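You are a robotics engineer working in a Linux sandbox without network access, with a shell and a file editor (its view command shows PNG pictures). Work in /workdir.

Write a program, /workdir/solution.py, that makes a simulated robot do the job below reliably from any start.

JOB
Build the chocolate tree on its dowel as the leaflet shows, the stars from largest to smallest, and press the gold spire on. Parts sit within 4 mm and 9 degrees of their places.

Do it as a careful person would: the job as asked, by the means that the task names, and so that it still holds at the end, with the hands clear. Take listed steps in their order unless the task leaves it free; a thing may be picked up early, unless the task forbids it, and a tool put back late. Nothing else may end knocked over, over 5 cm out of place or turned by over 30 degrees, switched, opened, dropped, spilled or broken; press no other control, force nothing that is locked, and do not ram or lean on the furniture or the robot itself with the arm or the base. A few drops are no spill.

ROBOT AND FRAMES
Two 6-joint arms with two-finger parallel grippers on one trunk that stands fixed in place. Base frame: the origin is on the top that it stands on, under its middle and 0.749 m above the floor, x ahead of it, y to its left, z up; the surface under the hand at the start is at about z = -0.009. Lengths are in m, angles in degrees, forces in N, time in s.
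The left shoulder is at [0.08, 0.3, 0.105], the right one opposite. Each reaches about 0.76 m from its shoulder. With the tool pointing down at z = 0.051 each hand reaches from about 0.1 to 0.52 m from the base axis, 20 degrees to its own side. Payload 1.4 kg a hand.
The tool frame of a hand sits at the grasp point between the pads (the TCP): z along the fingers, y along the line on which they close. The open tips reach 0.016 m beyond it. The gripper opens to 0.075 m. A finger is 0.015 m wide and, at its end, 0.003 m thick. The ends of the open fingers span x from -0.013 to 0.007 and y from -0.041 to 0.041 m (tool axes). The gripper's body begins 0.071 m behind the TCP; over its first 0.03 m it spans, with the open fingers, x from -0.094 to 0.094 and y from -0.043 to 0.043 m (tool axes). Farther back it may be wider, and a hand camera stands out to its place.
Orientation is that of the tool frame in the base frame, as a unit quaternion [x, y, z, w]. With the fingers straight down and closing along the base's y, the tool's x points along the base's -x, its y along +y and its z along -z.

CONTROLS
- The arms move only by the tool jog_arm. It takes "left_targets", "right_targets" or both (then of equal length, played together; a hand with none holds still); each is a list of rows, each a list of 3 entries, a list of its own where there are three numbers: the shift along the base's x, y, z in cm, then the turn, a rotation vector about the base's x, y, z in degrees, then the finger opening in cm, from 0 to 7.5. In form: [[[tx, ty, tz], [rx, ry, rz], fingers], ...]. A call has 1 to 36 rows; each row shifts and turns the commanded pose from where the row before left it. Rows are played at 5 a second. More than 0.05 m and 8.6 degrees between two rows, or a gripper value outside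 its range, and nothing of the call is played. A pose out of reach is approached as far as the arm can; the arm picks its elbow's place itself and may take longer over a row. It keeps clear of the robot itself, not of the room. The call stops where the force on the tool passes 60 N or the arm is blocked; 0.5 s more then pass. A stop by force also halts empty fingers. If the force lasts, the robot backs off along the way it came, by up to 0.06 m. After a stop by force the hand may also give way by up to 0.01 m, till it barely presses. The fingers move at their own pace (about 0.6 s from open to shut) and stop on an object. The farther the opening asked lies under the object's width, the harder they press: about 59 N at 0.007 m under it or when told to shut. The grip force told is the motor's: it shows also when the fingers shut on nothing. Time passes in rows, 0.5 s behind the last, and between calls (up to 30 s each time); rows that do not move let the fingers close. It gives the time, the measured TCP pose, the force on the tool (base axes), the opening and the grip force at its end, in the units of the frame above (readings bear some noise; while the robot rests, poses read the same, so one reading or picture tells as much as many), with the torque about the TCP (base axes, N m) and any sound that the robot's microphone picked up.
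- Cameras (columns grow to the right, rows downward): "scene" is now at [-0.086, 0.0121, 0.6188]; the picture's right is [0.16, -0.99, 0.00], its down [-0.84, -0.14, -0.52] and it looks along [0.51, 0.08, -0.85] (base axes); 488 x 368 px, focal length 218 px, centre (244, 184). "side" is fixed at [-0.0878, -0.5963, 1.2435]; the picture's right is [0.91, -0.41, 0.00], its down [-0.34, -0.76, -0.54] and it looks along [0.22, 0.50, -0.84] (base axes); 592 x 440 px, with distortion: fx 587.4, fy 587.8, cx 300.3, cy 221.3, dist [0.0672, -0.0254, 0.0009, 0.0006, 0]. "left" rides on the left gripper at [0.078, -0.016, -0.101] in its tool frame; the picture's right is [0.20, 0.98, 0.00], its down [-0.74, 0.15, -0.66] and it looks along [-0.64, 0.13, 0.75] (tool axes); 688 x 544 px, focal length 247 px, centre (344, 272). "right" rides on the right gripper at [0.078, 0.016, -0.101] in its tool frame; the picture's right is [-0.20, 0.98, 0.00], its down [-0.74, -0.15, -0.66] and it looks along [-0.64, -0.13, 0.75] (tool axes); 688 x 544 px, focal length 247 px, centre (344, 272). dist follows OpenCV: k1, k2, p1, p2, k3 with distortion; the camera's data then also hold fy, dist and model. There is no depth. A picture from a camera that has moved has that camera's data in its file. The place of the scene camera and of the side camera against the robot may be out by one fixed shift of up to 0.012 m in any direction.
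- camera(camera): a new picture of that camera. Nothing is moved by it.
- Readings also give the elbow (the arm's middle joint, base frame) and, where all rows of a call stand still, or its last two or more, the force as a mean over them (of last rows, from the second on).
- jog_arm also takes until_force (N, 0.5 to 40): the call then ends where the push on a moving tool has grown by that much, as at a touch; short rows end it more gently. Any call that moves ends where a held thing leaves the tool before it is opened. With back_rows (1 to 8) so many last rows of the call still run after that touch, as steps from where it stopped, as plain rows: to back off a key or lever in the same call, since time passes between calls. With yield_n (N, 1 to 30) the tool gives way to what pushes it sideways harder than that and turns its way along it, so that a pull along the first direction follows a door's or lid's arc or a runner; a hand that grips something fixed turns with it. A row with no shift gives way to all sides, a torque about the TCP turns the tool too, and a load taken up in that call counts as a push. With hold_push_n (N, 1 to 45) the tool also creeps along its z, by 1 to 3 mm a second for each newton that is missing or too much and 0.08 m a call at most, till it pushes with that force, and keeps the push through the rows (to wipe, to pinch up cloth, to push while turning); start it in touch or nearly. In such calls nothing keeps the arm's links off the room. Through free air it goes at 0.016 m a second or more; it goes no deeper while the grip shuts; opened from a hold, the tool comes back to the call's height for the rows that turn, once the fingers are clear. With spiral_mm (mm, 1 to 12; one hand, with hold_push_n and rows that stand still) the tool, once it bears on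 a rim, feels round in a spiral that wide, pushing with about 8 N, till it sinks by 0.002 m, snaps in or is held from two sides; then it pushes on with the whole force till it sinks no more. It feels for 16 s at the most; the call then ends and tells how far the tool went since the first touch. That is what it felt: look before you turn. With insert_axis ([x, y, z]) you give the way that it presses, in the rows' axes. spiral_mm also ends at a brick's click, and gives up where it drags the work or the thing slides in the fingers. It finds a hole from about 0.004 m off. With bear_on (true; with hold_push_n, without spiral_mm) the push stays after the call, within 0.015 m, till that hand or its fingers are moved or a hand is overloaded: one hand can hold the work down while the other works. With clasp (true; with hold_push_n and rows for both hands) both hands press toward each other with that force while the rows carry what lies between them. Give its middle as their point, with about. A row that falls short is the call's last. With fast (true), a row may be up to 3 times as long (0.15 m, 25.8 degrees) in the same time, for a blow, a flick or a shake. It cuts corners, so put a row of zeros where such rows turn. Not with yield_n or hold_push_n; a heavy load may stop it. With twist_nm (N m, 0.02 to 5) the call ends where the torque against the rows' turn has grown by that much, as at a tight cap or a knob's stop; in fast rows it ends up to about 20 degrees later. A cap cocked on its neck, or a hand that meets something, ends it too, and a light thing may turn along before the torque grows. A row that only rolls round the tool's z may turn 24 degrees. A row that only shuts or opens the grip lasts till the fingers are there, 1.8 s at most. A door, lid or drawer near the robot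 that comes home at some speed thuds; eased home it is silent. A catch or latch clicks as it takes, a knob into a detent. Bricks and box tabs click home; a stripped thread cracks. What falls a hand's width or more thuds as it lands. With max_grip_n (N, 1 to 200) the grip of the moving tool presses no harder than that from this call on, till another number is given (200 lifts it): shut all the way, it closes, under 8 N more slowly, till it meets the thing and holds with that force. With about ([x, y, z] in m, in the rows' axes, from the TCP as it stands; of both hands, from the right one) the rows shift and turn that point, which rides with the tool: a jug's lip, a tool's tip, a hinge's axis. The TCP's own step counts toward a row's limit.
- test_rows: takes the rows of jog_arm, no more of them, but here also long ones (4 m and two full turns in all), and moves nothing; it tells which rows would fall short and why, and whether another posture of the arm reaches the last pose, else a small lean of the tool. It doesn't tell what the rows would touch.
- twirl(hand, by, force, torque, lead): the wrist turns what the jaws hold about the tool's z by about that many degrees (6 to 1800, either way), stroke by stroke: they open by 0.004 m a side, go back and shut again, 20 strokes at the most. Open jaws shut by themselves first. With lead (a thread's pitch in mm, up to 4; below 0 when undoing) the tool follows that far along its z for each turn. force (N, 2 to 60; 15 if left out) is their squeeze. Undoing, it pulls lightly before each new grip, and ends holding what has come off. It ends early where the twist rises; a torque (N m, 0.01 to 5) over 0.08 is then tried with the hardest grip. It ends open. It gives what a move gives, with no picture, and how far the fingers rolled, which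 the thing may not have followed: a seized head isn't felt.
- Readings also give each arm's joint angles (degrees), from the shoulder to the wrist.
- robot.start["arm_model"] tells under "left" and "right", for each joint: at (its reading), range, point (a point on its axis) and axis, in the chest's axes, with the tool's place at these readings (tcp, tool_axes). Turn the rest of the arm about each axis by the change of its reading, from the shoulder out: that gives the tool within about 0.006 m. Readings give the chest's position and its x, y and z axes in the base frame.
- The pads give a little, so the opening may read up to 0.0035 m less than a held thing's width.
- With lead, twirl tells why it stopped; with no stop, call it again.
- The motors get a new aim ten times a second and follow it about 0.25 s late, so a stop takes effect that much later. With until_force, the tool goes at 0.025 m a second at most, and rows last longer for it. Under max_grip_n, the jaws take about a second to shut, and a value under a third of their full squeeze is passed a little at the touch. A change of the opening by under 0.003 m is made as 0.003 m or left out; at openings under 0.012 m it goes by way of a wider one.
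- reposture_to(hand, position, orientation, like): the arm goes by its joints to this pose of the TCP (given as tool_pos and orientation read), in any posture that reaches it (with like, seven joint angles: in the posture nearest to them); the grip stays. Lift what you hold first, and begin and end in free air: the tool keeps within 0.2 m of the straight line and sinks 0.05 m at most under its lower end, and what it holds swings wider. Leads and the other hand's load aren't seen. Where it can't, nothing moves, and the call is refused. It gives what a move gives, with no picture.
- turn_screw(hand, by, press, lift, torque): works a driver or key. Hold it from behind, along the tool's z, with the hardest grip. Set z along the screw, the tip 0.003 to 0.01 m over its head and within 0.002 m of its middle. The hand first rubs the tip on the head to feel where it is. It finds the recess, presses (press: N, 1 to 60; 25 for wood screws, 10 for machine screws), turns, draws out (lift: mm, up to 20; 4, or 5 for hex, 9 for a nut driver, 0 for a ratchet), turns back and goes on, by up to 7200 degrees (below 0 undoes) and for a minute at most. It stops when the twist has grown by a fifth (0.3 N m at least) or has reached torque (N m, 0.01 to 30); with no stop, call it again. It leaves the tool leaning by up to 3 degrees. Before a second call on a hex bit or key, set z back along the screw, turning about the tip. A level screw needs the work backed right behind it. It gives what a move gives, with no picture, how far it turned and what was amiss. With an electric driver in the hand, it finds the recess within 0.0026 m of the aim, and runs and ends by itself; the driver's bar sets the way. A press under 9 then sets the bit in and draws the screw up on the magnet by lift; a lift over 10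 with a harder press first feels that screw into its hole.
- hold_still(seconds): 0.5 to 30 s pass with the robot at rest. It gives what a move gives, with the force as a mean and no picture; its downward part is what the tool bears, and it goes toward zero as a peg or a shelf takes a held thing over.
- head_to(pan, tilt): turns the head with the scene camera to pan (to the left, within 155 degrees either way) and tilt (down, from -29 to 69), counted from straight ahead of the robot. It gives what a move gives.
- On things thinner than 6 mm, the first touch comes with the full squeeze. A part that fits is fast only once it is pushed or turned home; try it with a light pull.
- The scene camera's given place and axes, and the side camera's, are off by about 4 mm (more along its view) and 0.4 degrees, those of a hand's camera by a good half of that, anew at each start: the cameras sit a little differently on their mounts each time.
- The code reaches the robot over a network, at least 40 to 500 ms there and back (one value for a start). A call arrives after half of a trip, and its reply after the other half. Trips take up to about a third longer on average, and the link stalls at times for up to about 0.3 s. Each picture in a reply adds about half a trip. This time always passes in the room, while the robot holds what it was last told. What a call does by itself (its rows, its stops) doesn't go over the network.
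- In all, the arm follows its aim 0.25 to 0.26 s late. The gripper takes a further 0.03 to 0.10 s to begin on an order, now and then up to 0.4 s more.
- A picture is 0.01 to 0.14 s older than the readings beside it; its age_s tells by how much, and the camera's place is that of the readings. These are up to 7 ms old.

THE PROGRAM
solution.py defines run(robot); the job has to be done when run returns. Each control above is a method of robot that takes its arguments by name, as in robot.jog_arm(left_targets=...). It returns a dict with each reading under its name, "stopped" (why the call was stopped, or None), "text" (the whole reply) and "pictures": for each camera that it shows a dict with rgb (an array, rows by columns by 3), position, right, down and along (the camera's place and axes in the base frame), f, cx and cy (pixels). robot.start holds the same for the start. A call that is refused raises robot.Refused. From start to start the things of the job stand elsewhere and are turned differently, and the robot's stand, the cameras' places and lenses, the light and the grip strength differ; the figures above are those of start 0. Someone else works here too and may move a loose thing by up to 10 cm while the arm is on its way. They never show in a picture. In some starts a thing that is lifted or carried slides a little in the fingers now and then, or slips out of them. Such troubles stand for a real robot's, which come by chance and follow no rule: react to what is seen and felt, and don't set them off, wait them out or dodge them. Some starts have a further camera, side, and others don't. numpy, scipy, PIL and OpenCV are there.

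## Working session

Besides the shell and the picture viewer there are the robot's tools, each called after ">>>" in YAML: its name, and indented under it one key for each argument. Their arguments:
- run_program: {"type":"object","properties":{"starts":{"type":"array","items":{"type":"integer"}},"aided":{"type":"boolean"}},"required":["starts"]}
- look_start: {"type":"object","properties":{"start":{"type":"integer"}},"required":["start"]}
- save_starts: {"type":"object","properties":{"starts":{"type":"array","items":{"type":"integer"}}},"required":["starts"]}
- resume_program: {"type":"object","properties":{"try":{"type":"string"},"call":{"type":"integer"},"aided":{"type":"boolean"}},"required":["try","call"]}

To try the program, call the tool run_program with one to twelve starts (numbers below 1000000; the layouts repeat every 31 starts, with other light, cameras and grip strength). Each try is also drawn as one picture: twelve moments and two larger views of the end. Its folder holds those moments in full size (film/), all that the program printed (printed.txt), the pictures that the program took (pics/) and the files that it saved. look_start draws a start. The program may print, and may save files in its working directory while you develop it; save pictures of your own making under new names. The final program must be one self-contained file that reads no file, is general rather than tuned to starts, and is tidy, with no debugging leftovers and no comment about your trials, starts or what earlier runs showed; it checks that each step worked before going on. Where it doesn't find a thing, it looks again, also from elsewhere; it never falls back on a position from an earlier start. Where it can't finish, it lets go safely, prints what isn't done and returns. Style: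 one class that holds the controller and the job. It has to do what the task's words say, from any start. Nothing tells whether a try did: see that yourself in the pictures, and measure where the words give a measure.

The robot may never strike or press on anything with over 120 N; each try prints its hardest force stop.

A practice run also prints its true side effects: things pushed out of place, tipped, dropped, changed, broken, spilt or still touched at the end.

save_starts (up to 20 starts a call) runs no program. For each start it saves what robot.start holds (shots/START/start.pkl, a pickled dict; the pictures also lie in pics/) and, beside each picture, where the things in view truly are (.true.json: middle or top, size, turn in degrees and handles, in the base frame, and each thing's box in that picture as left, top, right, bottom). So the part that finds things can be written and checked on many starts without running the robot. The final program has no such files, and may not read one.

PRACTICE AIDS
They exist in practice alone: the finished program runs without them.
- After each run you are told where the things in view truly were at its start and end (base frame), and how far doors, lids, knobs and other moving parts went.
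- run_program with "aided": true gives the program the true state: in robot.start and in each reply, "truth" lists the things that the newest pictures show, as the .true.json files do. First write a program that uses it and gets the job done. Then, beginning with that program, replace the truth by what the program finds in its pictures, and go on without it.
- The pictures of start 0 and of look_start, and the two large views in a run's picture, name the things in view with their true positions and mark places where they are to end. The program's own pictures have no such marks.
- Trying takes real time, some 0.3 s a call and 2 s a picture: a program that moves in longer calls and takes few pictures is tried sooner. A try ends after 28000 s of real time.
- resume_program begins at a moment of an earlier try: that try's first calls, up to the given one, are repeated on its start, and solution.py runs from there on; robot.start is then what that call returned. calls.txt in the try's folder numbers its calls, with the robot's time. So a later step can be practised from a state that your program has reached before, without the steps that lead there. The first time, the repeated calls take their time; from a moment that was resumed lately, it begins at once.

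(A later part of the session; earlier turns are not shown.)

```bash
cd /workdir; cat dev/vis0.py; cat dev/errfit.py | head -80; cat dev/errfit2.py
```

```text
import numpy as np,cv2
from scipy.spatial.transform import Rotation as Rot
def rot(v): return cv2.Rodrigues(np.asarray(v,float))[0]
def rz(deg): return rot([0,0,np.radians(deg)])
def T(R=np.eye(3),p=(0,0,0)):
    M=np.eye(4);M[:3,:3]=R;M[:3,3]=p;return M
def inv(M): return T(M[:3,:3].T,-M[:3,:3].T@M[:3,3])
def app(M,P): return P@M[:3,:3].T+M[:3,3]
class Prism:
    def __init__(s,poly,h,hole=0.0045,step=0.002,bevel=0.0):
        s.h=h;s.hole=hole;s.bevel=bevel
        poly=np.array(poly);s.poly=poly
        a=np.arctan2(poly[:,1],poly[:,0]);E=np.roll(poly,-1,0)-poly;L=np.linalg.norm(E,axis=1)
        s.en=np.c_[E[:,1],-E[:,0]]/L[:,None]
        P=[];D=[]
        for p,e,l in zip(poly,E,L):
            n=max(1,int(round(l/step)))
            for t in (np.arange(n)+.5)/n: P.append(p+e*t);D.append(e/l)
        s.P=np.array(P);s.D=np.array(D);s.N=np.c_[s.D[:,1],-s.D[:,0]]
        Q=np.vstack([p+e*t for p,e in zip(poly,E) for t in np.arange(8)/8]);a=np.arctan2(Q[:,1],Q[:,0]);o=a.argsort()
        s.a,s.r=a[o],np.hypot(*Q[o].T);s.R=s.r.max()
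    def hidden(s,P,eye):
        d=eye-P;up=np.where(d[:,2]>1e-4,(s.h-P[:,2])/np.maximum(d[:,2],1e-4),1)
        reach=np.minimum(up,2*s.R/np.hypot(d[:,0],d[:,1]))
        Q=P[:,None]+d[:,None]*(reach[:,None]*np.linspace(.1,1,10))[...,None]
        return (np.hypot(Q[...,0],Q[...,1])<np.interp(np.arctan2(Q[...,1],Q[...,0]),s.a,s.r,period=2*np.pi)-4e-4).any(1)
    def edges(s,eye):
        n=len(s.P);D=np.c_[s.D,np.zeros(n)]
        front=((eye[:2]-s.P)*s.N).sum(1)>0
        top=np.c_[s.P,np.full(n,s.h-s.bevel)];low=np.c_[s.P,np.zeros(n)][front];ok=~s.hidden(low,eye)
        f=((eye[:2]-s.poly)*s.en).sum(1)>0;V=s.poly[f!=np.roll(f,1)]
        k=max(2,int(s.h/0.002));V=np.array([[*v,z] for v in V for z in (np.arange(k)+.5)/k*s.h]).reshape(-1,3);V=V[~s.hidden(V,eye)] if len(V) else V
        P=[top,low[ok],V];Dd=[D,D[front][ok],np.tile([0,0,1.],(len(V),1))];K=[np.where(front,1,0),np.full(ok.sum(),2),np.full(len(V),3)]
        if s.hole:
            t=np.arange(16)/16*2*np.pi;P.append(np.c_[s.hole*np.cos(t),s.hole*np.sin(t),0*t+s.h]);Dd.append(np.c_[-np.sin(t),np.cos(t),0*t]);K.append(np.full(16,4))
        return np.vstack(P),np.vstack(Dd),np.concatenate(K)
def star(Rt,Ri,w=0.0023,step=0.002):
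    return Prism([rz(60*k)[:2,:2]@p for k in range(6) for p in ([Rt,-w],[Rt,w],[Ri*.866,Ri*.5])],0.012,step=step)
def disc(R,h,n=48,**k):
    t=np.arange(n)/n*2*np.pi;return Prism(np.c_[R*np.cos(t),R*np.sin(t)],h,**k)
class View:
    def __init__(s,pic):
        s.rgb=pic['rgb'];s.f=pic['f'];s.c=np.array([pic['cx']-.5,pic['cy']-.5])
        s.pose=T(Rot.from_matrix(np.c_[pic['right'],pic['down'],pic['along']]).as_matrix(),pic['position'])
        s.im=s.rgb.astype('f4');s.free=np.ones(s.rgb.shape[:2],bool);s.cache={}
    def px(s,P): return P[...,:2]/np.maximum(P[...,2:],1e-3)*s.f+s.c
    def blur(s,g):
        if g not in s.cache: s.cache[g]=cv2.GaussianBlur(s.im,(0,0),g)
        return s.cache[g]
    def ok(s,uv):
        h,w=s.free.shape;i=np.round(uv).astype(int);o=(i[...,0]>2)&(i[...,0]<w-3)&(i[...,1]>2)&(i[...,1]<h-3)
        return o&s.free[np.clip(i[...,1],0,h-1),np.clip(i[...,0],0,w-1)]
    def search(s,uv,n,reach,g=0.7):
        t=np.arange(-reach-1.5,reach+1.51,.5);tg=n[:,::-1]*[1,-1]
        pr=0
        for o in (-1,0,1):
            Q=(uv[:,None]+n[:,None]*t[:,None]+tg[:,None]*o).astype('f4')
            pr=pr+cv2.remap(s.blur(g),Q[...,0],Q[...,1],cv2.INTER_LINEAR,borderMode=cv2.BORDER_REPLICATE)/3
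        G=np.linalg.norm(pr[:,2:]-pr[:,:-2],axis=2);t=t[1:-1]
        pk=(G[:,1:-1]>=G[:,2:])&(G[:,1:-1]>G[:,:-2]);sc=np.where(pk,np.sqrt(G[:,1:-1])*np.exp(-.5*(t[1:-1]/(reach*.8))**2),0)
        j=sc.argmax(1)+1;i=np.arange(len(j));a,b,c=G[i,j-1],G[i,j],G[i,j+1]
        d=t[j]+.25*np.clip((a-c)/np.minimum(a-2*b+c,-1e-6),-2,2)
        return d,np.where(sc.max(1)>0,b,0)
def project(v,shape,M):
    P,D,K=shape.edges(inv(M)[:3,3]);P=app(M,P);D=D@M[:3,:3].T
    uv=v.px(P);t=v.px(P+D*1e-4)-uv;t/=np.linalg.norm(t,axis=1)[:,None]+1e-12
    ok=v.ok(uv)&(P[:,2]>0.02)
    return P[ok],uv[ok],(t[:,::-1]*[1,-1])[ok],K[ok]
def fit(v,items,C,pivot=None,reaches=(8,8,5,5,3,3,2,2,1.5,1.5),prior=None):
    """items: (shape, pose in world); C: world->camera; refines C"""
    acc=np.zeros(6)
    for reach in reaches:
        L=[project(v,s,C@M) for s,M in items];P,uv,n,K=[np.concatenate([l[i] for l in L]) for i in range(4)]
        if len(P)<10: return C,None
        d,g=v.search(uv,n,reach,0.7 if reach<4 else 1.2)
        c=P.mean(0) if pivot is None else pivot
        a=v.f/P[:,2:]*np.c_[n,-(n*P[:,:2]).sum(1)/P[:,2]];J=np.c_[a,np.cross(P-c,a)]
        x=np.zeros(6);w0=np.minimum(g/12,1)**2*np.where(K==2,.3,1)*np.where(K==1,.5,1)
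        pr=np.diag(1/np.array(prior or [.02]*3+[.1]*3)**2)
        for sc in (reach*.6,reach*.4,reach*.3):
            r=d-J@x;w=w0/(1+(r/sc)**2)**2/0.5**2
            Hs=J.T@(J*w[:,None])+pr;x=np.linalg.solve(Hs,J.T@(w*d)-pr@acc)
        acc+=x;R=rot(x[3:]);C=T(R,c-R@c+x[:3])@C
    r=d-J@x
    return C,dict(inl=((abs(r)<1)&(g>5)).mean(),rms=np.sqrt((w*r*r).sum()/w.sum()),cov=np.linalg.inv(Hs),uv=uv,n=n,r=r,K=K,w=w,P=P,g=g)
def draw(v,items,C,box=None,z=4):
    L=[project(v,s,C@M) for s,M in items];uv=np.concatenate([l[1] for l in L]);K=np.concatenate([l[3] for l in L])
    if box is None:
        c=(uv.min(0)+uv.max(0))/2;r=(uv.max(0)-uv.min(0)).max()/2+12;box=(c,r)
    c,r=box;z=250/r
    A=np.array([[-z,0,250+z*c[0]],[0,-z,250+z*c[1]]])
    im=cv2.warpAffine(((v.rgb[:,:,::-1]/255.)**.8*255).astype('u1'),A,(500,500),flags=cv2.INTER_CUBIC)
    for p,k in zip(uv@A[:,:2].T+A[:,2],K): cv2.circle(im,tuple(int(x) for x in np.round(p)),1,[(0,255,0),(0,255,255),(255,128,0),(255,0,255),(0,0,255)][k],-1)
    return im
def loadpic(fn):
    import json
    j=json.load(open(fn+'.json'));j['rgb']=cv2.imread(fn+'.png')[:,:,::-1].copy();return j
STARS=[(0.066,.029),(0.058,.027),(0.05,.025),(0.043,.023),(0.036,.021),(0.029,.019)]
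PROFILE=np.array([[14,-7,7,3],[11,-10,7,3.5],[-1.5,-23,7,6],[-20,-36,7,12],[-42,-50,7,20],[-53,-70,7,24],[-58,-95,7,26],[-74,-95,7,26]])*1e-3
def grip_mask(v,mount,gap,grow=5):
    m=np.zeros(v.rgb.shape[:2],'u1');C=inv(mount);H=[]
    for s in(1,-1):
        S=[[(x,s*(gap/2+y),z) for x in(x0,x1) for y in(0,t)] for z,x0,x1,t in PROFILE]
        H+=[S[i]+S[i+1] for i in range(len(S)-1)]
    H.append([(x,y,z) for x in(-.09,.008) for y in(-.05,.05) for z in(-.066,-.13)])
    for h in H: cv2.fillConvexPoly(m,cv2.convexHull(np.round(v.px(app(C,np.array(h)))).astype('i4')),1)
    return cv2.dilate(m,np.ones((2*grow+1,2*grow+1),'u1'))>0
def truth_items(tr,step=0.003):
    o=[]
    for t in tr:
        x,y,_=t['centre'];z=t['foot_top_z'][0];n=t['name']
        if t['tilt']>2: continue
        if 'star' in n: k=int(np.argmin([abs(s[0]*2-t['size'][0]) for s in STARS]));sh=star(STARS[k][0],STARS[k][1]-.0002,step=step)
        elif 'ring' in n: sh=disc(.014,.014,24,step=step)
        elif 'trunk' in n: sh=disc(.0187,.026,32,step=step)
        else: continue
        o.append((sh,T(rz(t['yaw']),(x,y,z))))
    return o
def coarse(v,items,C,pivot,span=7,step=1.0):
    L=[project(v,s,C@M) for s,M in items];P,uv,n,K=[np.concatenate([l[i] for l in L]) for i in range(4)]
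    k=np.where(K<2)[0];k=k[::max(1,len(k)//200)];P,n=P[k],n[k]
    b=v.blur(2.0);gx,gy=cv2.Sobel(b,-1,1,0)/8,cv2.Sobel(b,-1,0,1)/8
    A=[np.sqrt((gx*gx).sum(2)),];xx,xy,yy=[(a*c).sum(2)*v.free for a,c in((gx,gx),(gx,gy),(gy,gy))]
    mag=np.sqrt(xx+yy)+1e-6;sat=np.minimum(mag/6,1)/mag**2;c2,s2=(xx-yy)*sat,2*xy*sat
    nc,ns=n[:,0]**2-n[:,1]**2,2*n[:,0]*n[:,1]
    g=np.arange(-span,span+.1,step);G=np.radians(np.stack(np.meshgrid(g,g,g),-1).reshape(-1,3));Rs=Rot.from_rotvec(G).as_matrix()
    U=v.px(np.einsum('gij,nj->gni',Rs,P-pivot)+pivot).astype('f4')
    sc=(cv2.remap(c2.astype('f4'),U[...,0],U[...,1],1)*nc+cv2.remap(s2.astype('f4'),U[...,0],U[...,1],1)*ns).mean(1)
    i=sc.argmax();return T(Rs[i],pivot-Rs[i]@pivot)@C,sc[i]
import sys;sys.path.insert(0,'dev')
from vis0 import *
from base import fk,SIDE
import pickle
from scipy.optimize import least_squares
np.set_printoptions(precision=2,suppress=True,linewidth=220)
def frames(side,q):
    """joint axes and points + tool pose"""
    th=-side*np.radians(q[0]);j2,j4,j5=np.radians(q[1:4]);lat=side*np.radians(q[4]-90)
    u=np.array([np.cos(th),np.sin(th),0]);n=np.array([-u[1],u[0],0]);k=np.array([0,0,1.])
    D=lambda t:np.sin(t)*u+np.cos(t)*k
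    B=np.array([.06,.3*side,.105]);S=B+.02*u;E=S+.264*D(j2);F=E+.25224*D(j2+j4-np.radians(13.76));W=F+.0741*D(j2+j4+j5)
    p,R=fk(side,q)
    ax=np.array([-side*k,n,n,n,side*D(j2+j4+j5+np.pi/2),-side*R[:,2]])
    return np.array([B,S,E,F,W,W]),ax,T(R,p)
def grav(side,q):
    P,A,Tt=frames(side,q)
    ms=[(1.2,(P[1]+P[2])/2,1),(1.2,(P[2]+P[3])/2,2),(.4,(P[3]+P[4])/2,3),(.35,P[4],4),(.8,app(Tt,np.array([-.035,0,-.085])),5)]
    tau=np.zeros(6)
    for m,c,j in ms:
        for i in range(j+1): tau[i]+=np.cross(c-P[i],[0,0,-9.81*m])@A[i]
    return tau
def basis(d):
    side=SIDE[d['h']];q=d['q'];P,A,Tt=frames(side,q);cam=(d['tool']@d['mount']);c=cam[:3,3]
    tw=lambda a,p:np.r_[np.cross(a,c-p),a]
    J=np.array([tw(a,p) for a,p in zip(A,P)]);I=np.eye(3);tau=grav(side,q)
    G={}
    G['bpos']=[np.r_[e,0,0,0] for e in I];G['brot']=[tw(e,P[0]) for e in I[:2]]
    G['off']=list(J)
    G['cpos']=[np.r_[Tt[:3,:3]@e,0,0,0] for e in I];G['crot']=[tw(Tt[:3,:3]@e,c) for e in I[:2]]
    G['gain']=list(J*np.radians(q-[0,25,72,0,90,0])[:,None])
    G['comp']=list((J*tau[:,None])[1:])
    G['gsign']=list((J*np.tanh(tau/.05)[:,None])[1:])
    G['sin']=list(J*np.sin(np.radians(q))[:,None])+list(J*np.cos(np.radians(q))[:,None])
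    G['len']=[np.r_[(P[i+1]-P[i])/np.linalg.norm(P[i+1]-P[i]),0,0,0] for i in range(4)]
    G['dir']=list(J*d['dir'][:,None])
    G['dh']=[tw((P[i+1]-P[i])/np.linalg.norm(P[i+1]-P[i]),P[i]) for i in range(4)]+[tw(np.cross(A[i+1],(P[i+1]-P[i])/np.linalg.norm(P[i+1]-P[i])),P[i+1]) for i in range(3)]+[np.r_[A[1],0,0,0]]
    return G
def load(run,h):
    D=[d for d in pickle.load(open(run+'/cal.pkl','rb')) if d['h']==h]
    pq=D[0]['q']
    for d in D: d['dir']=np.clip((d['q']-pq)/.5,-1,1);pq=d['q']
    return [d for d in D if d['inl']>.8]
def resid(d):
    cam=d['tool']@d['mount'];return np.r_[d['cam'][:3,3]-cam[:3,3],Rot.from_matrix(d['cam'][:3,:3]@cam[:3,:3].T).as_rotvec()]
def fitm(D,keys,show=False):
    B=[np.array([v for k in keys for v in basis(d)[k]]).T for d in D];Y=[resid(d) for d in D]
    # second order: iterate
    W=np.array([1e3]*3+[180/np.pi*3]*3)
    A=np.vstack([b*W[:,None] for b in B]);y=np.concatenate([v*W for v in Y]);w=np.ones(len(y))
    for it in range(8):
        x=np.linalg.solve(A.T@(A*w[:,None])+np.eye(A.shape[1])*300,A.T@(w*y));r=(y-A@x).reshape(-1,6)
        w=np.repeat(1/(1+(r**2).sum(1)/9),6)
    print('%-50s'%' '.join(keys),len(D),'med |pos| %.2f mm rot %.2f deg'%(np.median(np.linalg.norm(r[:,:3],axis=1)),np.median(np.linalg.norm(r[:,3:],axis=1))/3))
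    if show:
        i=0
        for k in keys:
            n=len(basis(D[0])[k]);print('   ',k,x[i:i+n]*(1e3 if k in('bpos','cpos','len') else 180/np.pi));i+=n
    return x,r
if __name__=='__main__':
  for run,h in (('8','left'),('8','right'),('4','left'),('4','right'),('11','left'),('25','right')):
    D=load('runs/007_start'+run,h);print('==',run,h)
    b=['bpos','off','cpos','crot']
    fitm(D,b)
    for e in ('brot','gain','comp','gsign','sin','len','dir','dh'): fitm(D,b+[e])
    fitm(D,b+['brot','gain','comp','gsign','len','dir'],True)
import sys;sys.path.insert(0,'dev')
from errfit import *
GR=dict(bpos=(3,.02),brot=(2,.02),off=(6,.05),cpos=(3,.004),crot=(3,.004),comp=(5,.01),dir=(6,.003),gain=(6,.01),len=(3,.003),tw=(3,.01),sin=(12,.01),bend=(3,.01))
def unpack(x,keys):
    o={k:np.zeros(v[0]) for k,v in GR.items()};i=0
    for k in keys: n=GR[k][0];o[k]=x[i:i+n]*GR[k][1];i+=n
    return o
def tool(p,side,q,dr=np.zeros(6),tau=None):
    tau=grav(side,q) if tau is None else tau
    dq=p['off']+np.r_[0,p['comp']]*tau+p['dir']*dr+p['gain']*np.radians(q-[0,25,72,0,90,0])+p['sin'][:6]*np.sin(np.radians(q))+p['sin'][6:]*np.cos(np.radians(q))
    P,A,Tt=frames(side,q+np.degrees(dq))
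    for i in range(3): e=(P[i+2]-P[i+1]);Tt[:3,3]+=e/np.linalg.norm(e)*p['len'][i]
    R=rot(np.r_[p['brot'],0]+p['bend'][0]*A[1]*tau[1])
    return T(R,P[0]-R@P[0]+p['bpos'])@Tt@T(p=p['tw'])
def model(p,d):
    return tool(p,SIDE[d['h']],d['q'],d['dir'],d['tau'])@d['mount']@T(rot(p['crot']),p['cpos'])
def fit2(D,keys,show=True):
    for d in D:
        d['tau']=grav(SIDE[d['h']],d['q'])
        d['L']=np.linalg.cholesky(np.linalg.inv(d['cov']*4+np.diag([.0005]*3+[.002]*3)**2)).T
    def res(x):
        p=unpack(x,keys);o=[]
        for d in D:
            E=inv(model(p,d))@d['cam'];o.append(np.r_[app(E,d['c'])-d['c'],cv2.Rodrigues(E[:3,:3])[0][:,0]])
        return np.array(o)
    f=lambda x:np.r_[np.concatenate([d['L']@r for d,r in zip(D,res(x))]),x]
    s=least_squares(f,np.zeros(sum(GR[k][0] for k in keys)),loss='soft_l1',f_scale=2,max_nfev=12);r=res(s.x);p=unpack(s.x,keys)
    print('%-45s'%' '.join(keys[5:]),'cost %.0f'%s.cost,'med pos',np.median(abs(r[:,:3]),0)*1e3,'rot',np.degrees(np.median(abs(r[:,3:]),0)))
    if show: print('    ',*[f'{k} {p[k]*(1e3 if k in("bpos","cpos","len","tw") else 180/np.pi)}' for k in keys])
    return p
if __name__=='__main__':
  out={}
  for run,h in (('8','left'),('8','right'),('4','left'),('4','right'),('11','left'),('25','right')):
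    D=load('runs/007_start'+run,h);print('==',run,h)
    b=['bpos','brot','off','cpos','crot']
    fit2(D,b,0);fit2(D,b+['dir'],0)
    out[run,h]=fit2(D,b+['dir','comp'])
    for e in ('gain','len','sin'): fit2(D,b+['dir','comp',e],e!='sin')
  pickle.dump(out,open('dev/params.pkl','wb'))
```

```bash
cd /workdir; cat dev/lay.txt | head -70; cat dev/e6.py; cat dev/mkexp.py
```

```text
START 0 ['scene', 'right', 'left', 'side'] [9.3, 58.7] [0.3971, 0.2973, 0.1336] [0.3973, -0.2978, 0.1323]
    chocolate star [0.533, -0.142, -0.003] [0.132, 0.117, 0.012] -158.0 0 [-0.009, 0.003]
    chocolate star [0.374, 0.404, -0.003] [0.116, 0.103, 0.012] -86.0 0 [-0.009, 0.003]
    chocolate star [0.21, 0.465, -0.003] [0.1, 0.089, 0.012] 109.0 0 [-0.009, 0.003]
    chocolate star [0.222, -0.166, -0.003] [0.086, 0.077, 0.012] 36.0 0 [-0.009, 0.003]
    chocolate star [0.087, 0.161, -0.003] [0.072, 0.065, 0.012] -155.0 0 [-0.009, 0.003]
    chocolate star [0.389, -0.344, -0.003] [0.058, 0.052, 0.012] -57.0 0 [-0.009, 0.003]
    e tree leaflet [0.619, 0.388, 0.124] [0.42, 0.193, 0.265] -86.0 0 [-0.009, 0.257]
    hocolate trunk [0.288, -0.029, 0.004] [0.038, 0.038, 0.026] -113.0 0 [-0.009, 0.017]
    gold spire     [0.478, 0.166, 0.005] [0.027, 0.027, 0.068] -25.0 88 [-0.01, 0.019]
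    rble tree foot [0.32, 0.118, 0.094] [0.15, 0.15, 0.206] -64.0 0 [-0.009, 0.198]
    chocolate ring [0.215, -0.08, -0.002] [0.028, 0.028, 0.014] 97.0 0 [-0.009, 0.005]
    chocolate ring [0.453, 0.098, -0.002] [0.028, 0.028, 0.014] 10.0 0 [-0.009, 0.005]
    chocolate ring [0.416, -0.136, -0.002] [0.028, 0.028, 0.014] 171.0 0 [-0.009, 0.005]
    chocolate ring [0.372, -0.263, -0.002] [0.028, 0.028, 0.014] 44.0 0 [-0.009, 0.005]
    chocolate ring [0.39, 0.555, -0.002] [0.028, 0.028, 0.014] -32.0 0 [-0.009, 0.005]
START 1 ['scene', 'right', 'left', 'side'] [1.8, 61.5] [0.398, 0.2977, 0.1293] [0.3996, -0.2977, 0.1308]
    chocolate star [0.184, -0.213, -0.002] [0.132, 0.117, 0.012] -170.0 0 [-0.008, 0.004]
    chocolate star [0.445, 0.235, -0.002] [0.116, 0.103, 0.012] -143.0 0 [-0.008, 0.004]
    chocolate star [0.548, 0.442, -0.002] [0.1, 0.089, 0.012] -107.0 0 [-0.008, 0.004]
    chocolate star [0.235, 0.227, -0.002] [0.086, 0.077, 0.012] -160.0 0 [-0.008, 0.004]
    chocolate star [0.661, 0.231, -0.002] [0.072, 0.065, 0.012] 167.0 0 [-0.008, 0.004]
    chocolate star [0.038, 0.102, -0.002] [0.058, 0.052, 0.012] -180.0 0 [-0.008, 0.004]
    e tree leaflet [0.76, 0.088, 0.125] [0.42, 0.193, 0.265] -134.0 0 [-0.008, 0.258]
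    hocolate trunk [0.342, 0.177, 0.005] [0.038, 0.038, 0.026] 67.0 0 [-0.008, 0.018]
    gold spire     [0.09, -0.055, 0.006] [0.027, 0.027, 0.068] 70.0 88 [-0.009, 0.021]
    rble tree foot [0.288, -0.028, 0.095] [0.15, 0.15, 0.206] 142.0 0 [-0.008, 0.199]
    chocolate ring [0.357, 0.417, -0.001] [0.028, 0.028, 0.014] -143.0 0 [-0.008, 0.006]
    chocolate ring [0.469, 0.002, -0.001] [0.028, 0.028, 0.014] 42.0 0 [-0.008, 0.006]
    chocolate ring [0.417, 0.064, -0.001] [0.028, 0.028, 0.014] -44.0 0 [-0.008, 0.006]
    chocolate ring [0.477, -0.174, -0.001] [0.028, 0.028, 0.014] -168.0 0 [-0.008, 0.006]
    chocolate ring [0.612, 0.138, -0.001] [0.028, 0.028, 0.014] 148.0 0 [-0.008, 0.006]
START 2 ['scene', 'right', 'left', 'side'] [20.6, 47.5] [0.3991, 0.2972, 0.1243] [0.3972, -0.2972, 0.1323]
    chocolate star [0.553, -0.166, 0.001] [0.132, 0.117, 0.012] 32.0 0 [-0.005, 0.007]
    chocolate star [0.395, 0.363, 0.001] [0.116, 0.103, 0.012] 116.0 0 [-0.005, 0.007]
    chocolate star [0.181, 0.477, 0.001] [0.1, 0.089, 0.012] 144.0 0 [-0.005, 0.007]
    chocolate star [0.386, -0.001, 0.001] [0.086, 0.077, 0.012] -86.0 0 [-0.005, 0.007]
    chocolate star [0.445, 0.539, 0.001] [0.072, 0.065, 0.012] -170.0 0 [-0.005, 0.007]
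    chocolate star [0.284, -0.276, 0.001] [0.058, 0.052, 0.012] 164.0 0 [-0.005, 0.007]
    e tree leaflet [0.626, 0.412, 0.127] [0.42, 0.193, 0.265] -88.0 0 [-0.005, 0.26]
    hocolate trunk [0.532, 0.109, 0.008] [0.038, 0.038, 0.026] 160.0 0 [-0.005, 0.021]
    gold spire     [0.468, 0.103, 0.008] [0.027, 0.027, 0.068] -83.0 88 [-0.007, 0.023]
    rble tree foot [0.343, 0.17, 0.098] [0.15, 0.15, 0.206] -82.0 0 [-0.005, 0.201]
    chocolate ring [0.166, 0.076, 0.002] [0.028, 0.028, 0.014] -118.0 0 [-0.005, 0.009]
    chocolate ring [0.615, 0.032, 0.002] [0.028, 0.028, 0.014] -136.0 0 [-0.005, 0.009]
    chocolate ring [0.378, -0.114, 0.002] [0.028, 0.028, 0.014] 166.0 0 [-0.005, 0.009]
    chocolate ring [0.28, 0.034, 0.002] [0.028, 0.028, 0.014] -115.0 0 [-0.005, 0.009]
    chocolate ring [0.202, 0.197, 0.002] [0.028, 0.028, 0.014] -179.0 0 [-0.005, 0.009]
START 3 ['scene', 'right', 'left', 'side'] [-14.5, 54.0] [0.3991, 0.2974, 0.1174] [0.3976, -0.2978, 0.1309]
    chocolate star [0.473, -0.478, -0.003] [0.132, 0.117, 0.012] -101.0 0 [-0.009, 0.003]
    chocolate star [0.254, 0.077, -0.003] [0.116, 0.103, 0.012] 91.0 0 [-0.009, 0.003]
    chocolate star [0.378, 0.094, -0.003] [0.1, 0.089, 0.012] 2.0 0 [-0.009, 0.003]
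    chocolate star [0.231, -0.388, -0.003] [0.086, 0.077, 0.012] -122.0 0 [-0.009, 0.003]
    chocolate star [0.405, 0.284, -0.003] [0.072, 0.065, 0.012] 92.0 0 [-0.009, 0.003]
    chocolate star [0.447, -0.293, -0.003] [0.058, 0.052, 0.012] -63.0 0 [-0.009, 0.003]
    e tree leaflet [0.664, 0.119, 0.124] [0.42, 0.193, 0.265] -92.0 0 [-0.009, 0.257]
    hocolate trunk [0.121, -0.177, 0.004] [0.038, 0.038, 0.026] 58.0 0 [-0.009, 0.017]
    gold spire     [0.234, -0.087, 0.005] [0.027, 0.027, 0.068] -127.0 88 [-0.01, 0.02]
    rble tree foot [0.339, -0.125, 0.095] [0.15, 0.15, 0.206] -92.0 0 [-0.009, 0.198]
    chocolate ring [0.218, 0.24, -0.002] [0.028, 0.028, 0.014] 20.0 0 [-0.009, 0.005]
    chocolate ring [0.488, -0.138, -0.002] [0.028, 0.028, 0.014] 82.0 0 [-0.009, 0.005]
    chocolate ring [0.351, -0.335, -0.002] [0.028, 0.028, 0.014] 93.0 0 [-0.009, 0.005]
    chocolate ring [0.239, -0.239, -0.002] [0.028, 0.028, 0.014] -73.0 0 [-0.009, 0.005]
    chocolate ring [0.591, -0.202, -0.002] [0.028, 0.028, 0.014] 39.0 0 [-0.009, 0.005]
START 4 ['scene', 'right', 'left', 'side'] [-8.5, 59.4] [0.3992, 0.2974, 0.1208] [0.3989, -0.2971, 0.1308]
    chocolate star [0.271, -0.459, 0.002] [0.132, 0.117, 0.012] 85.0 0 [-0.004, 0.008]
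    chocolate star [0.216, 0.125, 0.002] [0.116, 0.103, 0.012] -11.0 0 [-0.004, 0.008]
    chocolate star [0.296, 0.314, 0.002] [0.1, 0.089, 0.012] 85.0 0 [-0.004, 0.008]
    chocolate star [0.437, -0.26, 0.002] [0.086, 0.077, 0.012] -32.0 0 [-0.004, 0.008]
    chocolate star [0.403, 0.201, 0.002] [0.072, 0.065, 0.012] -50.0 0 [-0.004, 0.008]
KJ=np.array([370,370,400,17,17,17.])
def sp(e,h): return [(t['centre'],t['tilt']) for t in e.call('camera',camera=h)['truth'] if 'spire' in t['name'] or 'foot' in t['name']]
def press(e,h,forces,tag):
    sd=SIDE[h];q0=ik(sd,*e.pose(h));P,A,Tt=frames(sd,q0);tau=np.array([a@np.cross(Tt[:3,3]-c,-Z) for a,c in zip(A,P)]);p0,R0=e.pose(h)
    for F in forces:
        r=e.line(h,*fk(sd,q0+np.degrees(tau*F/KJ)));p,R=e.pose(h)
        print(tag,F,'dp',np.round((p-p0)*1e3,1),'dR',np.round(np.degrees(Rot.from_matrix(R@R0.T).as_rotvec()),1),r[h+'_contact_force'],[l for l in r['text'].split('\n') if 'heard' in l],sp(e,h) if F%8==0 else '')
        if r['stopped']: break
def run(robot):
    e=Ey(robot,'8');h='right';z0=-0.001;e.gap[h]=0
    try:
        def txt(r): return r[h+'_contact_force'],r[h+'_tool_pos'],[l for l in r['text'].split('\n') if not l.startswith(('left','right_','right joi','chest','head','clock'))]
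        print(sp(e,h));home=e.pose(h)
        press(e,h,[24,48,56,64,72,80,40,0],'a40')
        e.line(h,*home)
        still=[[[0,0,0],[0,0,0],0]]*15
        for k in (dict(hold_push_n=40,insert_axis=[0,0,-1]),dict(hold_push_n=40,insert_axis=[0,0,-1],spiral_mm=2)):
            try:
                r=e.call('jog_arm',right_targets=still,**k);print(k,txt(r),sp(e,h));e.cmd[h]=e.pose(h);e.line(h,*home)
            except robot.Refused as x: print(x)
        for i in range(4): r=e.rel(h,Z*.003);print(txt(r),sp(e,h))
    finally: e.save()
import sys,pickle,re,numpy as np
P=pickle.load(open('/workdir/dev/params.pkl','rb'))
src=open('/workdir/dev/base.py').read()
v=open('/workdir/dev/vis0.py').read();src+='\n'+v[v.index('def rot'):v.index('class Prism')]
v=open('/workdir/dev/errfit.py').read();src+=v[v.index('def frames'):v.index('def basis')]
v=open('/workdir/dev/errfit2.py').read();src+=v[v.index('def tool'):v.index('def model')]
src+='PAR='+repr({k:{a:[float(x) for x in b] for a,b in p.items()} for k,p in P.items()})+'\nPAR={k:{a:np.array(b) for a,b in p.items()} for k,p in PAR.items()}\n'
src+='''
class Ey(Ex):
    def __init__(s,robot,st):
        Ex.__init__(s,robot);s.st=st;s.tr=robot.start.get('truth')
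    def true(s,h,pose=None):
        p,R=pose or s.pose(h);return tool(PAR[s.st,h],SIDE[h],ik(SIDE[h],p,R))
    def read_for(s,h,p,R):
        G=T(R,p);C=G.copy()
        for i in range(5):
            if ik(SIDE[h],C[:3,3],C[:3,:3]) is None: raise Exception('reach')
            E=s.true(h,(C[:3,3],C[:3,:3]));C=T(G[:3,:3]@E[:3,:3].T@C[:3,:3],C[:3,3]+G[:3,3]-E[:3,3])
        return C[:3,3],C[:3,:3]
    def jt(s,h,p,R,gap=None,**k): return s.joint(h,*s.read_for(h,p,R),gap,**k)
    def ln(s,h,p,R,gap=None,**k): return s.line(h,*s.read_for(h,p,R),gap,**k)
    def fine(s,h,p,R,n=4,tol=.0006):
        g,G=s.read_for(h,p,R)
        for i in range(n):
            a,A=s.pose(h);c,C=s.cmd[h]
            if np.linalg.norm(g-a)<tol: break
            s.rows(h,[(c+(g-a)*.8,rot(.6*Rot.from_matrix(G@A.T).as_rotvec())@C)])
        print('   fine',i,np.round((s.pose(h)[0]-g)*1e3,1))
    def rel(s,h,d,gap=None,**k): return s.line(h,s.cmd[h][0]+d,s.cmd[h][1],gap,**k)
    def grip(s,h,gap,**k):
        r=s.rows(h,[s.cmd[h]]*2,gap,**k);print('   grip',r[h+'_finger_gap'],r[h+'_gripper_force']);return r
    def shot(s,h,tag='',show=None):
        r=s.call('camera',camera=h);n=sum(l[0]=='camera' for l in s.log);print('pic',n,'call',len(s.log)-1,tag,'tool',s.true(h)[:3,3] if h in SIDE else '')
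        for t in r.get('truth',[]):
            if show and any(x in t['name'] for x in show) and (t['centre'][2]>.02 or (h in SIDE and np.linalg.norm(t['centre']-s.true(h)[:3,3])<.08)): print('     ',t['name'][-6:],t['centre'],t['yaw'],t['tilt'])
        return r
    def find(s,name,near=None,size=None):
        c=[t for t in s.tr if name in t['name'] and (size is None or abs(t['size'][0]-size)<.002)]
        return min(c,key=lambda t:np.linalg.norm(np.array(t['centre'][:2])-near)) if near is not None else c[0]
def hd(az): return np.array([np.cos(np.radians(az)),np.sin(np.radians(az)),0])
Z=np.array([0,0,1.])
'''
open('/workdir/solution.py','w').write(src+open(sys.argv[1]).read())
```

View /workdir/start0/pics/000_scene.png

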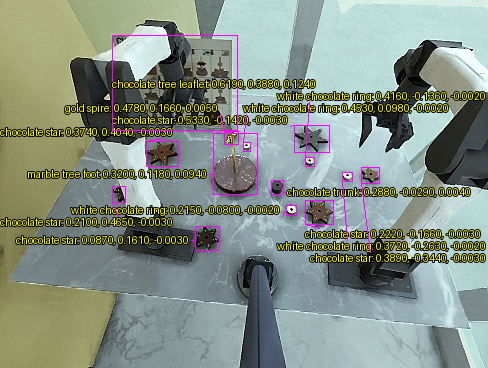

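View /workdir/start0/pics/000_side.png

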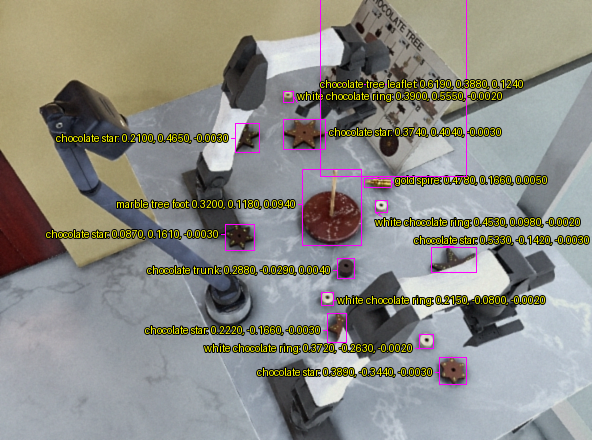

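```bash
cd /workdir; cat dev/calib.py; cat dev/fing2.py; cat dev/e1.py; cat dev/e3.py;cat dev/e4.py; cat dev/e5.py; cat dev/dry.py; cat dev/sheet.py; ls runs/007_start8 runs/007_start8/pics | head -60
```

```text
import sys;sys.path.insert(0,'dev')
from vis0 import *
from sheet import sheet
import pickle,json,glob
np.set_printoptions(precision=1,suppress=True,linewidth=200)
def alltruth(st):
    Tt={}
    for f in glob.glob(f'shots/{st%31}/pics/*.true.json'):
        for t in json.load(open(f))['things']: Tt[(t['name'],tuple(t['centre']))]=t
    return list(Tt.values())
def process(run):
    log=pickle.load(open(run+'/log.pkl','rb'));tr=log[0][2]['truth'];items=truth_items(tr);out=[];last=log[0][2];prev={h:None for h in('left','right')};ims=[]
    for i,(name,k,r) in enumerate(log):
        if 'left_tool_pos' in r: last=r
        if name=='jog_arm':
            for h in prev:
                if h+'_targets' in k: prev[h]=k[h+'_targets']
        for h,pic in r.get('pictures',{}).items():
            if h not in prev: continue
            v=View(pic);tool=T(Rot.from_quat(last[h+'_orientation']).as_matrix(),last[h+'_tool_pos']);mount=inv(tool)@v.pose
            v.free=~grip_mask(v,mount,last[h+'_finger_gap']);C=inv(v.pose)
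            its=[(s,M) for s,M in items if (C@M)[2,3]>0.03 and np.linalg.norm((C@M)[:3,3])<0.55 and v.pose[2,3]/np.linalg.norm((C@M)[:3,3])>0.25]
            if not its or sum(len(project(v,s,C@M)[0]) for s,M in its)<80: continue
            best=None
            for piv in (np.array([0,0,.06]),np.zeros(3),np.array([0,0,.12])):
                C1,sc=coarse(v,its,C,piv);C1,q=fit(v,its,C1)
                if q and(best is None or q['inl']>best[1]['inl']): best=C1,q
                if best and best[1]['inl']>.65: break
            if not best: continue
            C1,q=best;tt=inv(C1)@inv(mount);E=inv(tool)@tt
            qq=np.array(last[h+'_joint angles'])[[0,1,3,4,5,6]]
            print(i,h[0],qq,'inl %.2f n %d'%(q['inl'],len(q['r'])),'tool rot',np.degrees(Rot.from_matrix(E[:3,:3]).as_rotvec()),'tool dp',E[:3,3]*1e3,'world dp',(tt-tool)[:3,3]*1e3,'sd',np.degrees(np.sqrt(np.diag(q['cov'])[3:])).max().round(2))
            out.append(dict(i=i,h=h,q=qq,tool=tool,mount=mount,cam=inv(C1),cov=q['cov'],c=q['P'].mean(0),inl=q['inl'],n=len(q['r']),F=last[h+'_contact_force'],Mo=last[h+'_moment'],rows=prev[h]))
    pickle.dump(out,open(run+'/cal.pkl','wb'))
if __name__=='__main__':
    for r in sys.argv[1:]: process(r)
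import sys;sys.path.insert(0,'dev')
from fing import *
from scipy.optimize import least_squares
np.set_printoptions(precision=1,suppress=True,linewidth=200)
# polyline (x, y outward from the pad, z) mm: outer front edge down to the tip, then inner rear edge up
V0=np.array([[6.5,21,-40],[6.5,6,-7],[6.5,1.7,12],[6.5,0.3,12],[-7,0.3,14],[-23,1,-1.5],[-50,3,-42]],float)
keys=list(PAR);data=[]
for run,st,h,idx in [('runs/007_start'+st,st,h,(5,9,14,20)) for st,h in keys]+[('runs/008_start8','8','right',(5,6,7,8))]:
    L=list(pics(run,h))
    for i in idx: data.append((*L[i],keys.index((st,h))))
def pts(V,gap):
    P=[];D=[]
    for s in(1,-1):
        Q=V*1e-3*[1,s,1]+[0,s*gap/2,0]
        for a,b,n in zip(Q,Q[1:],(8,8,2,4,5,8)):
            t=(np.arange(n)+.5)/n;P.append(a+(b-a)*t[:,None]);D.append(np.tile(b-a,(n,1)))
    return np.vstack(P),np.vstack(D)
def cam(m,k,d): p=PAR[keys[k]];return inv(m@T(rot(p['crot']),p['cpos']+d*1e-3))
x=np.r_[V0.ravel(),np.zeros(18)]
for reach in(5,4,3,2,2):
    V=x[:21].reshape(-1,3);M=[]
    for v,m,gap,k in data:
        C=cam(m,k,x[21:].reshape(-1,3)[k]);P,D=pts(V,gap);uv=v.px(app(C,P));t=v.px(app(C,P+D*.01))-uv;t/=np.linalg.norm(t,axis=1)[:,None];n=t[:,::-1]*[1,-1]
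        d,g=v.search(uv,n,reach);M.append((uv+n*d[:,None],n,np.minimum(g/15,1)))
    def f(x):
        V=x[:21].reshape(-1,3);o=[(x[:21]-V0.ravel())/3*.3,x[21:]/1.*1.5]
        for (v,m,gap,k),(u,n,w) in zip(data,M): o.append(((v.px(app(cam(m,k,x[21:].reshape(-1,3)[k]),pts(V,gap)[0]))-u)*n).sum(1)*w)
        return np.concatenate(o)
    s=least_squares(f,x,loss='soft_l1',f_scale=.4,max_nfev=8);x=s.x;print(np.median(abs(s.fun[39:])).round(2))
print(x[:21].reshape(-1,3));print(x[21:].reshape(-1,3));print(np.median(s.fun[39:].reshape(len(data),-1),0))
def run(robot):
    e=Ey(robot,'8');h='right';z0=-0.001
    try:
        # touch tests
        for a in (0,22,42):
            R=att(0,a);P=np.array([.37,-.27,z0+.06]);e.ln(h,P,R,4);P[2]=z0+.021;e.ln(h,P,R);e.fine(h,P,R)
            o=[]
            for i in range(15):
                r=e.rel(h,-Z*.001,rest=0);o.append('%.1f/%.0f'%((e.true(h)[2,3]-z0)*1e3,r[h+'_contact_force'][2]))
            print('touch',a,*o);e.rel(h,Z*.05)
        # small steps
        R=att(20,40);P=np.array([.42,-.2,.25]);e.ln(h,[.37,-.27,.2],R,7.5);e.ln(h,P,R)
        for ax in range(3):
            p0=e.pose(h)[0];o=[]
            for d in [1]*6+[-1]*10+[1]*4:
                e.rel(h,np.eye(3)[ax]*d*.0005,rest=0);o.append((e.pose(h)[0]-p0)*1e3)
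            print('steps',ax);print(np.round(np.array(o).T,1))
        # spire views
        sp=np.array(e.find('spire')['centre'])
        for az,a,back,up in ((90,0,-.03,.03),(90,30,.02,.025),(-90,0,-.04,.035),(0,30,.05,.03),(0,0,-.02,.04)):
            R=att(az,a);P=sp-hd(az)*back+Z*up;e.jt(h,P+Z*.1,R);e.ln(h,P,R);e.shot(h,'spire');e.rel(h,Z*.1)
        e.shot(h,'fingers open');e.grip(h,4);e.shot(h,'4');e.grip(h,1.5);e.shot(h,'1.5');e.grip(h,7.5)
        foot=np.array(e.find('foot')['centre']);tip=np.r_[foot[:2],z0+.206]
        # trunk
        c=np.array(e.find('trunk')['centre']);az=70;a=40;R=att(az,a);P=c-hd(az)*.004+Z*.004
        e.jt(h,P+Z*.12,R,6);e.ln(h,P+Z*.03,R);e.fine(h,P+Z*.03,R);e.shot(h,'over trunk');e.ln(h,P,R,step=.01);e.fine(h,P,R);e.shot(h,'at trunk')
        e.grip(h,0,max_grip_n=20);held=inv(e.true(h))@np.r_[c,1];e.shot(h,'gripped',['trunk']);e.rel(h,Z*.08);e.shot(h,'lifted',['trunk'])
        e.ln(h,[.3,-.1,.27],att(40,a));R=att(20,a);P=tip+Z*(.013+.005)-R@held[:3];e.jt(h,P+Z*.02,R);e.ln(h,P,R);e.fine(h,P,R,6);e.shot(h,'hover',['trunk','foot'])
        for i in range(8):
            r=e.rel(h,-Z*(.004 if i<4 else .02),step=.005);print('  down',np.round((e.true(h)[:3,3]-P)*1e3,1),r[h+'_contact_force'])
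        e.shot(h,'low',['trunk','foot']);r=e.grip(h,5.5);print([l for l in r['text'].split('\n') if not l.startswith(('left','right','chest','head','clock'))]);e.shot(h,'released',['trunk','foot'])
        e.rel(h,-hd(20)*.06);e.rel(h,Z*.08)
        # star 1
        t=e.find('star',size=.132);c=np.array(t['centre']);az=t['yaw']+30+60*np.round((-20-t['yaw']-30)/60);R=att(az,a);P=c-hd(az)*.058+Z*.0095
        e.jt(h,P+Z*.1,R,7.5);e.ln(h,P+Z*.02,R);e.fine(h,P+Z*.02,R);e.shot(h,'over star');e.ln(h,P,R,step=.007);e.fine(h,P,R);e.shot(h,'at star',['star'])
        e.grip(h,0,max_grip_n=40);held=inv(e.true(h))@np.r_[c,1];e.shot(h,'gripped',['star']);e.rel(h,Z*.08);e.shot(h,'lifted',['star']);e.call('hold_still',seconds=10);e.shot(h,'10 s',['star'])
        e.rel(h,Z*.15);R=att(20,a);P=tip+Z*(.006+.005)-R@held[:3];e.jt(h,P+Z*.02,R);e.ln(h,P,R);e.fine(h,P,R,6);e.shot(h,'hover',['star','foot']);e.shot('scene')
    finally: e.save()
def run(robot):
    e=Ey(robot,'8');h='right';z0=-0.001
    try:
        foot=np.array(e.find('foot')['centre']);tip=np.r_[foot[:2],z0+.206]
        t=e.find('spire');c=np.array(t['centre']);az=t['yaw']-180;R=att(az,0);base=c-hd(az)*.034;base[2]=z0+.0125
        P=base+hd(az)*.010;P[2]=z0+.0185
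        e.ln(h,P+Z*.1,R,5);e.ln(h,P+Z*.03,R);e.fine(h,P+Z*.03,R);e.shot(h,'over');e.ln(h,P,R,step=.01);e.shot(h,'at')
        e.grip(h,0,max_grip_n=60);held=inv(e.true(h))@np.r_[base,1];e.shot(h,'gripped',['spire']);e.rel(h,Z*.1);e.shot(h,'lifted',['spire'])
        e.jt(h,[.36,-.25,.27],att(10,40));R=att(20,88);P=tip+Z*.004-R@held[:3];e.jt(h,P+Z*.03,R);e.shot(h,'high',['spire']);e.ln(h,P,R);e.fine(h,P,R,6);e.shot(h,'hover',['spire','foot'])
        for i in range(22):
            r=e.rel(h,-Z*.002,rest=0);print('  down',np.round((e.true(h)[:3,3]-P)*1e3,1),r[h+'_contact_force'],[l for l in r['text'].split('\n') if 'heard' in l])
            if i in (5,10,15): e.shot(h,'',['spire','foot'])
            if r[h+'_contact_force'][2]>45: break
        e.shot(h,'low',['spire','foot']);e.rel(h,Z*.008);e.grip(h,5);e.rel(h,-hd(20)*.05);e.shot(h,'released',['spire','foot'])
        # the table height of the camera
        e.jt(h,[.36,-.3,.25],att(0,45));R=att(0,60);P=np.array([.34,-.2,z0+.06]);R=att(40,60);P=np.array([.36,-.15,z0+.06]);e.jt(h,P+Z*.05,R);e.ln(h,P,R);o=[]
        for i in range(22):
            r=e.rel(h,-Z*.002,rest=0);o.append('%.1f/%.0f'%((e.true(h)[2,3]-z0)*1e3,r[h+'_contact_force'][2]))
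            if r[h+'_contact_force'][2]>14 or 'reach' in r['text']: break
        print(*o);e.rel(h,Z*.1);e.jt(h,[.36,-.3,.25],att(0,45))
        for p,R in (([.22,-.3,.05],att(0,30)),([.1,-.05,.05],att(90,20)),([.3,.2,.15],att(70,50))):
            c,C=e.cmd[h];r=e.call('test_rows',right_targets=[[list((np.array(p)-c)*100),list(np.degrees(Rot.from_matrix(R@C.T).as_rotvec())),7.5]]);print(r.keys(),r['text'])
    finally: e.save()
KJ=np.array([370,370,400,17,17,17.])
def press(e,h,forces,tag):
    sd=SIDE[h];q0=ik(sd,*e.pose(h));P,A,Tt=frames(sd,q0);tau=np.array([a@np.cross(Tt[:3,3]-c,-Z) for a,c in zip(A,P)]);p0,R0=e.pose(h)
    for F in forces:
        r=e.rows(h,[fk(sd,q0+np.degrees(tau*F/KJ))]*2);p,R=e.pose(h)
        print(tag,F,'dp',np.round((p-p0)*1e3,1),'dR',np.round(np.degrees(Rot.from_matrix(R@R0.T).as_rotvec()),1),r[h+'_contact_force'],[l for l in r['text'].split('\n') if 'heard' in l],[(t['centre'],t['tilt']) for t in e.call('camera',camera=h)['truth'] if 'spire' in t['name']] if F%8==0 else '')
def run(robot):
    e=Ey(robot,'8');h='right';z0=-0.001
    try:
        foot=np.array(e.find('foot')['centre']);tip=np.r_[foot[:2],z0+.206]
        t=e.find('spire');c=np.array(t['centre']);az=t['yaw']-180;R=att(az,0);base=c-hd(az)*.034;base[2]=z0+.0125
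        P=base+hd(az)*.010;P[2]=z0+.0185
        e.ln(h,P+Z*.1,R,5);e.ln(h,P+Z*.03,R);e.fine(h,P+Z*.03,R);e.ln(h,P,R,step=.01)
        e.grip(h,0,max_grip_n=60);held=inv(e.true(h))@np.r_[base,1];e.rel(h,Z*.1)
        e.jt(h,[.36,-.25,.27],att(10,40));R=att(20,88);P=tip+Z*.004-R@held[:3]+[.001,.001,0];e.jt(h,P+Z*.03,R);e.ln(h,P,R);e.fine(h,P,R,6);e.shot(h,'hover',['spire','foot'])
        for i in range(6):
            r=e.rel(h,-Z*.002,rest=0);print('  down',np.round((e.true(h)[:3,3]-P)*1e3,1),r[h+'_contact_force'])
        press(e,h,[2,4,6,8,10,12,14,16,18,20,22,24,26,28,30,32,24,16,8,0,-2,-4,-6,-8,-4,0],'level')
        e.grip(h,5);e.rel(h,-hd(20)*.05);e.shot(h,'released',['spire','foot'])
        e.jt(h,[.36,-.3,.25],att(0,45))
        for a,z in((45,.028),(50,.03),(55,.04),(70,.07),(85,.11)):
            R=att(55,a);P=np.array([.37,-.14,z0+z]);e.jt(h,P+Z*.05,R);e.ln(h,P,R);o=[]
            for i in range(22):
                r=e.rel(h,-Z*.002,rest=0);o.append('%.1f/%.0f'%((e.true(h)[2,3]-z0)*1e3,r[h+'_contact_force'][2]))
                if r[h+'_contact_force'][2]>12 or 'reach' in r['text']: break
            print(a,*o[-5:],r[h+'_contact_force'],r[h+'_moment']);e.rel(h,Z*.06)
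    finally: e.save()
KJ=np.array([370,370,400,17,17,17.])
def sp(e,h): return [(t['centre'],t['tilt']) for t in e.call('camera',camera=h)['truth'] if 'spire' in t['name'] or 'foot' in t['name']]
def press(e,h,forces,tag):
    sd=SIDE[h];q0=ik(sd,*e.pose(h));P,A,Tt=frames(sd,q0);tau=np.array([a@np.cross(Tt[:3,3]-c,-Z) for a,c in zip(A,P)]);p0,R0=e.pose(h)
    for F in forces:
        r=e.line(h,*fk(sd,q0+np.degrees(tau*F/KJ)));p,R=e.pose(h)
        print(tag,F,'dp',np.round((p-p0)*1e3,1),'dR',np.round(np.degrees(Rot.from_matrix(R@R0.T).as_rotvec()),1),r[h+'_contact_force'],[l for l in r['text'].split('\n') if 'heard' in l],sp(e,h) if F%8==0 else '')
        if r['stopped']: break
def run(robot):
    e=Ey(robot,'8');h='right';z0=-0.001;e.gap[h]=0
    try:
        print(sp(e,h));r=e.grip(h,3.5);print([l for l in r['text'].split('\n') if 'heard' in l],sp(e,h));e.call('hold_still',seconds=2);print(sp(e,h))
        e.grip(h,5);e.rel(h,-hd(20)*.05);s=sp(e,h);print(s);c=np.array(s[-1][0])
        R=att(20,40);P=c+Z*(-.034+.022)-hd(20)*.004;e.jt(h,P-hd(20)*.05,R);e.ln(h,P,R);e.fine(h,P,R);e.grip(h,0,max_grip_n=60);print(sp(e,h))
        press(e,h,[4,8,12,16,20,24,28,32,36,40,48,24,8,0,-4,-8,-12,-16,-24,0],'a40')
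        e.grip(h,5);e.rel(h,-hd(20)*.05);print(sp(e,h))
        e.jt(h,[.36,-.3,.25],att(0,45))
        for a,z in((45,.028),(50,.03),(55,.04),(70,.07),(85,.11)):
            R=att(55,a);P=np.array([.37,-.14,z0+z]);e.jt(h,P+Z*.05,R);e.ln(h,P,R);o=[]
            for i in range(22):
                r=e.rel(h,-Z*.002,rest=0);o.append('%.1f/%.0f'%((e.true(h)[2,3]-z0)*1e3,r[h+'_contact_force'][2]))
                if r[h+'_contact_force'][2]>12 or 'reach' in r['text']: break
            print(a,*o[-5:],r[h+'_contact_force'],r[h+'_moment']);e.rel(h,Z*.06)
    finally: e.save()
import sys,pickle,runpy,numpy as np,copy
sys.path.insert(0,'/workdir/dev')
from base import ik,margin,SIDE,Rot
class R:
    def __init__(s):
        s.start=pickle.load(open('/workdir/runs/007_start%s/log.pkl'%(sys.argv[1] if len(sys.argv)>1 else 8),'rb'))[0][2];s.start['pictures']={};s.now=dict(s.start);s.n=0
    def jog_arm(s,**k):
        s.now=dict(s.now);s.n+=1
        for h in SIDE:
            for t,w,g in k.get(h+'_targets',[]):
                assert np.linalg.norm(t)<5 and np.linalg.norm(w)<8.6 and 0<=g<=7.5,(t,w,g)
                s.now[h+'_tool_pos']=np.array(s.now[h+'_tool_pos'])+np.array(t)/100
                R=Rot.from_rotvec(np.radians(w))*Rot.from_quat(s.now[h+'_orientation']);s.now[h+'_orientation']=R.as_quat()
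                q=ik(SIDE[h],s.now[h+'_tool_pos'],R.as_matrix())
                if margin(q)<1: print('LIMIT',s.n,h,q)
        return s.now
    def __getattr__(s,n): return lambda **k: dict(s.now,truth=[])
import os;os.chdir('/tmp');runpy.run_path('/workdir/solution.py')['run'](R())
import sys,glob,cv2,numpy as np,os
def sheet(files,out,cols=3,scale=1.0,crop=None,flip=True):
    ims=[]
    for f in files:
        im=cv2.imread(f) if isinstance(f,str) else f
        if flip and isinstance(f,str) and ('left' in f or 'right' in f): im=im[::-1,::-1]
        if crop: im=im[crop[1]:crop[3],crop[0]:crop[2]]
        im=cv2.resize(im,None,fx=scale,fy=scale,interpolation=cv2.INTER_CUBIC if scale>1 else cv2.INTER_AREA).copy()
        if isinstance(f,str): cv2.putText(im,os.path.basename(f)[:-4],(3,14),0,0.5,(0,255,255),1)
        ims.append(im)
    h=max(i.shape[0] for i in ims);w=max(i.shape[1] for i in ims)
    ims=[np.pad(i,((0,h-i.shape[0]),(0,w-i.shape[1]),(0,0))) for i in ims]
    while len(ims)%cols: ims.append(ims[0]*0)
    cv2.imwrite(out,np.vstack([np.hstack(ims[i:i+cols]) for i in range(0,len(ims),cols)]))
runs/007_start8:
cal.pkl
calls.txt
film
film.png
log.pkl
pics
printed.txt
solution.py

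runs/007_start8/pics:
000_left.json
000_left.png
000_right.json
000_right.png
000_scene.json
000_scene.png
000_side.json
000_side.png
005_left.json
005_left.png
008_left.json
008_left.png
011_left.json
011_left.png
013_left.json
013_left.png
016_left.json
016_left.png
019_left.json
019_left.png
021_left.json
021_left.png
024_left.json
024_left.png
027_left.json
027_left.png
030_left.json
030_left.png
033_left.json
033_left.png
035_left.json
035_left.png
038_left.json
038_left.png
041_left.json
041_left.png
044_left.json
044_left.png
046_left.json
046_left.png
049_left.json
049_left.png
052_left.json
052_left.png
055_left.json
055_left.png
057_left.json
057_left.png
061_left.json
```

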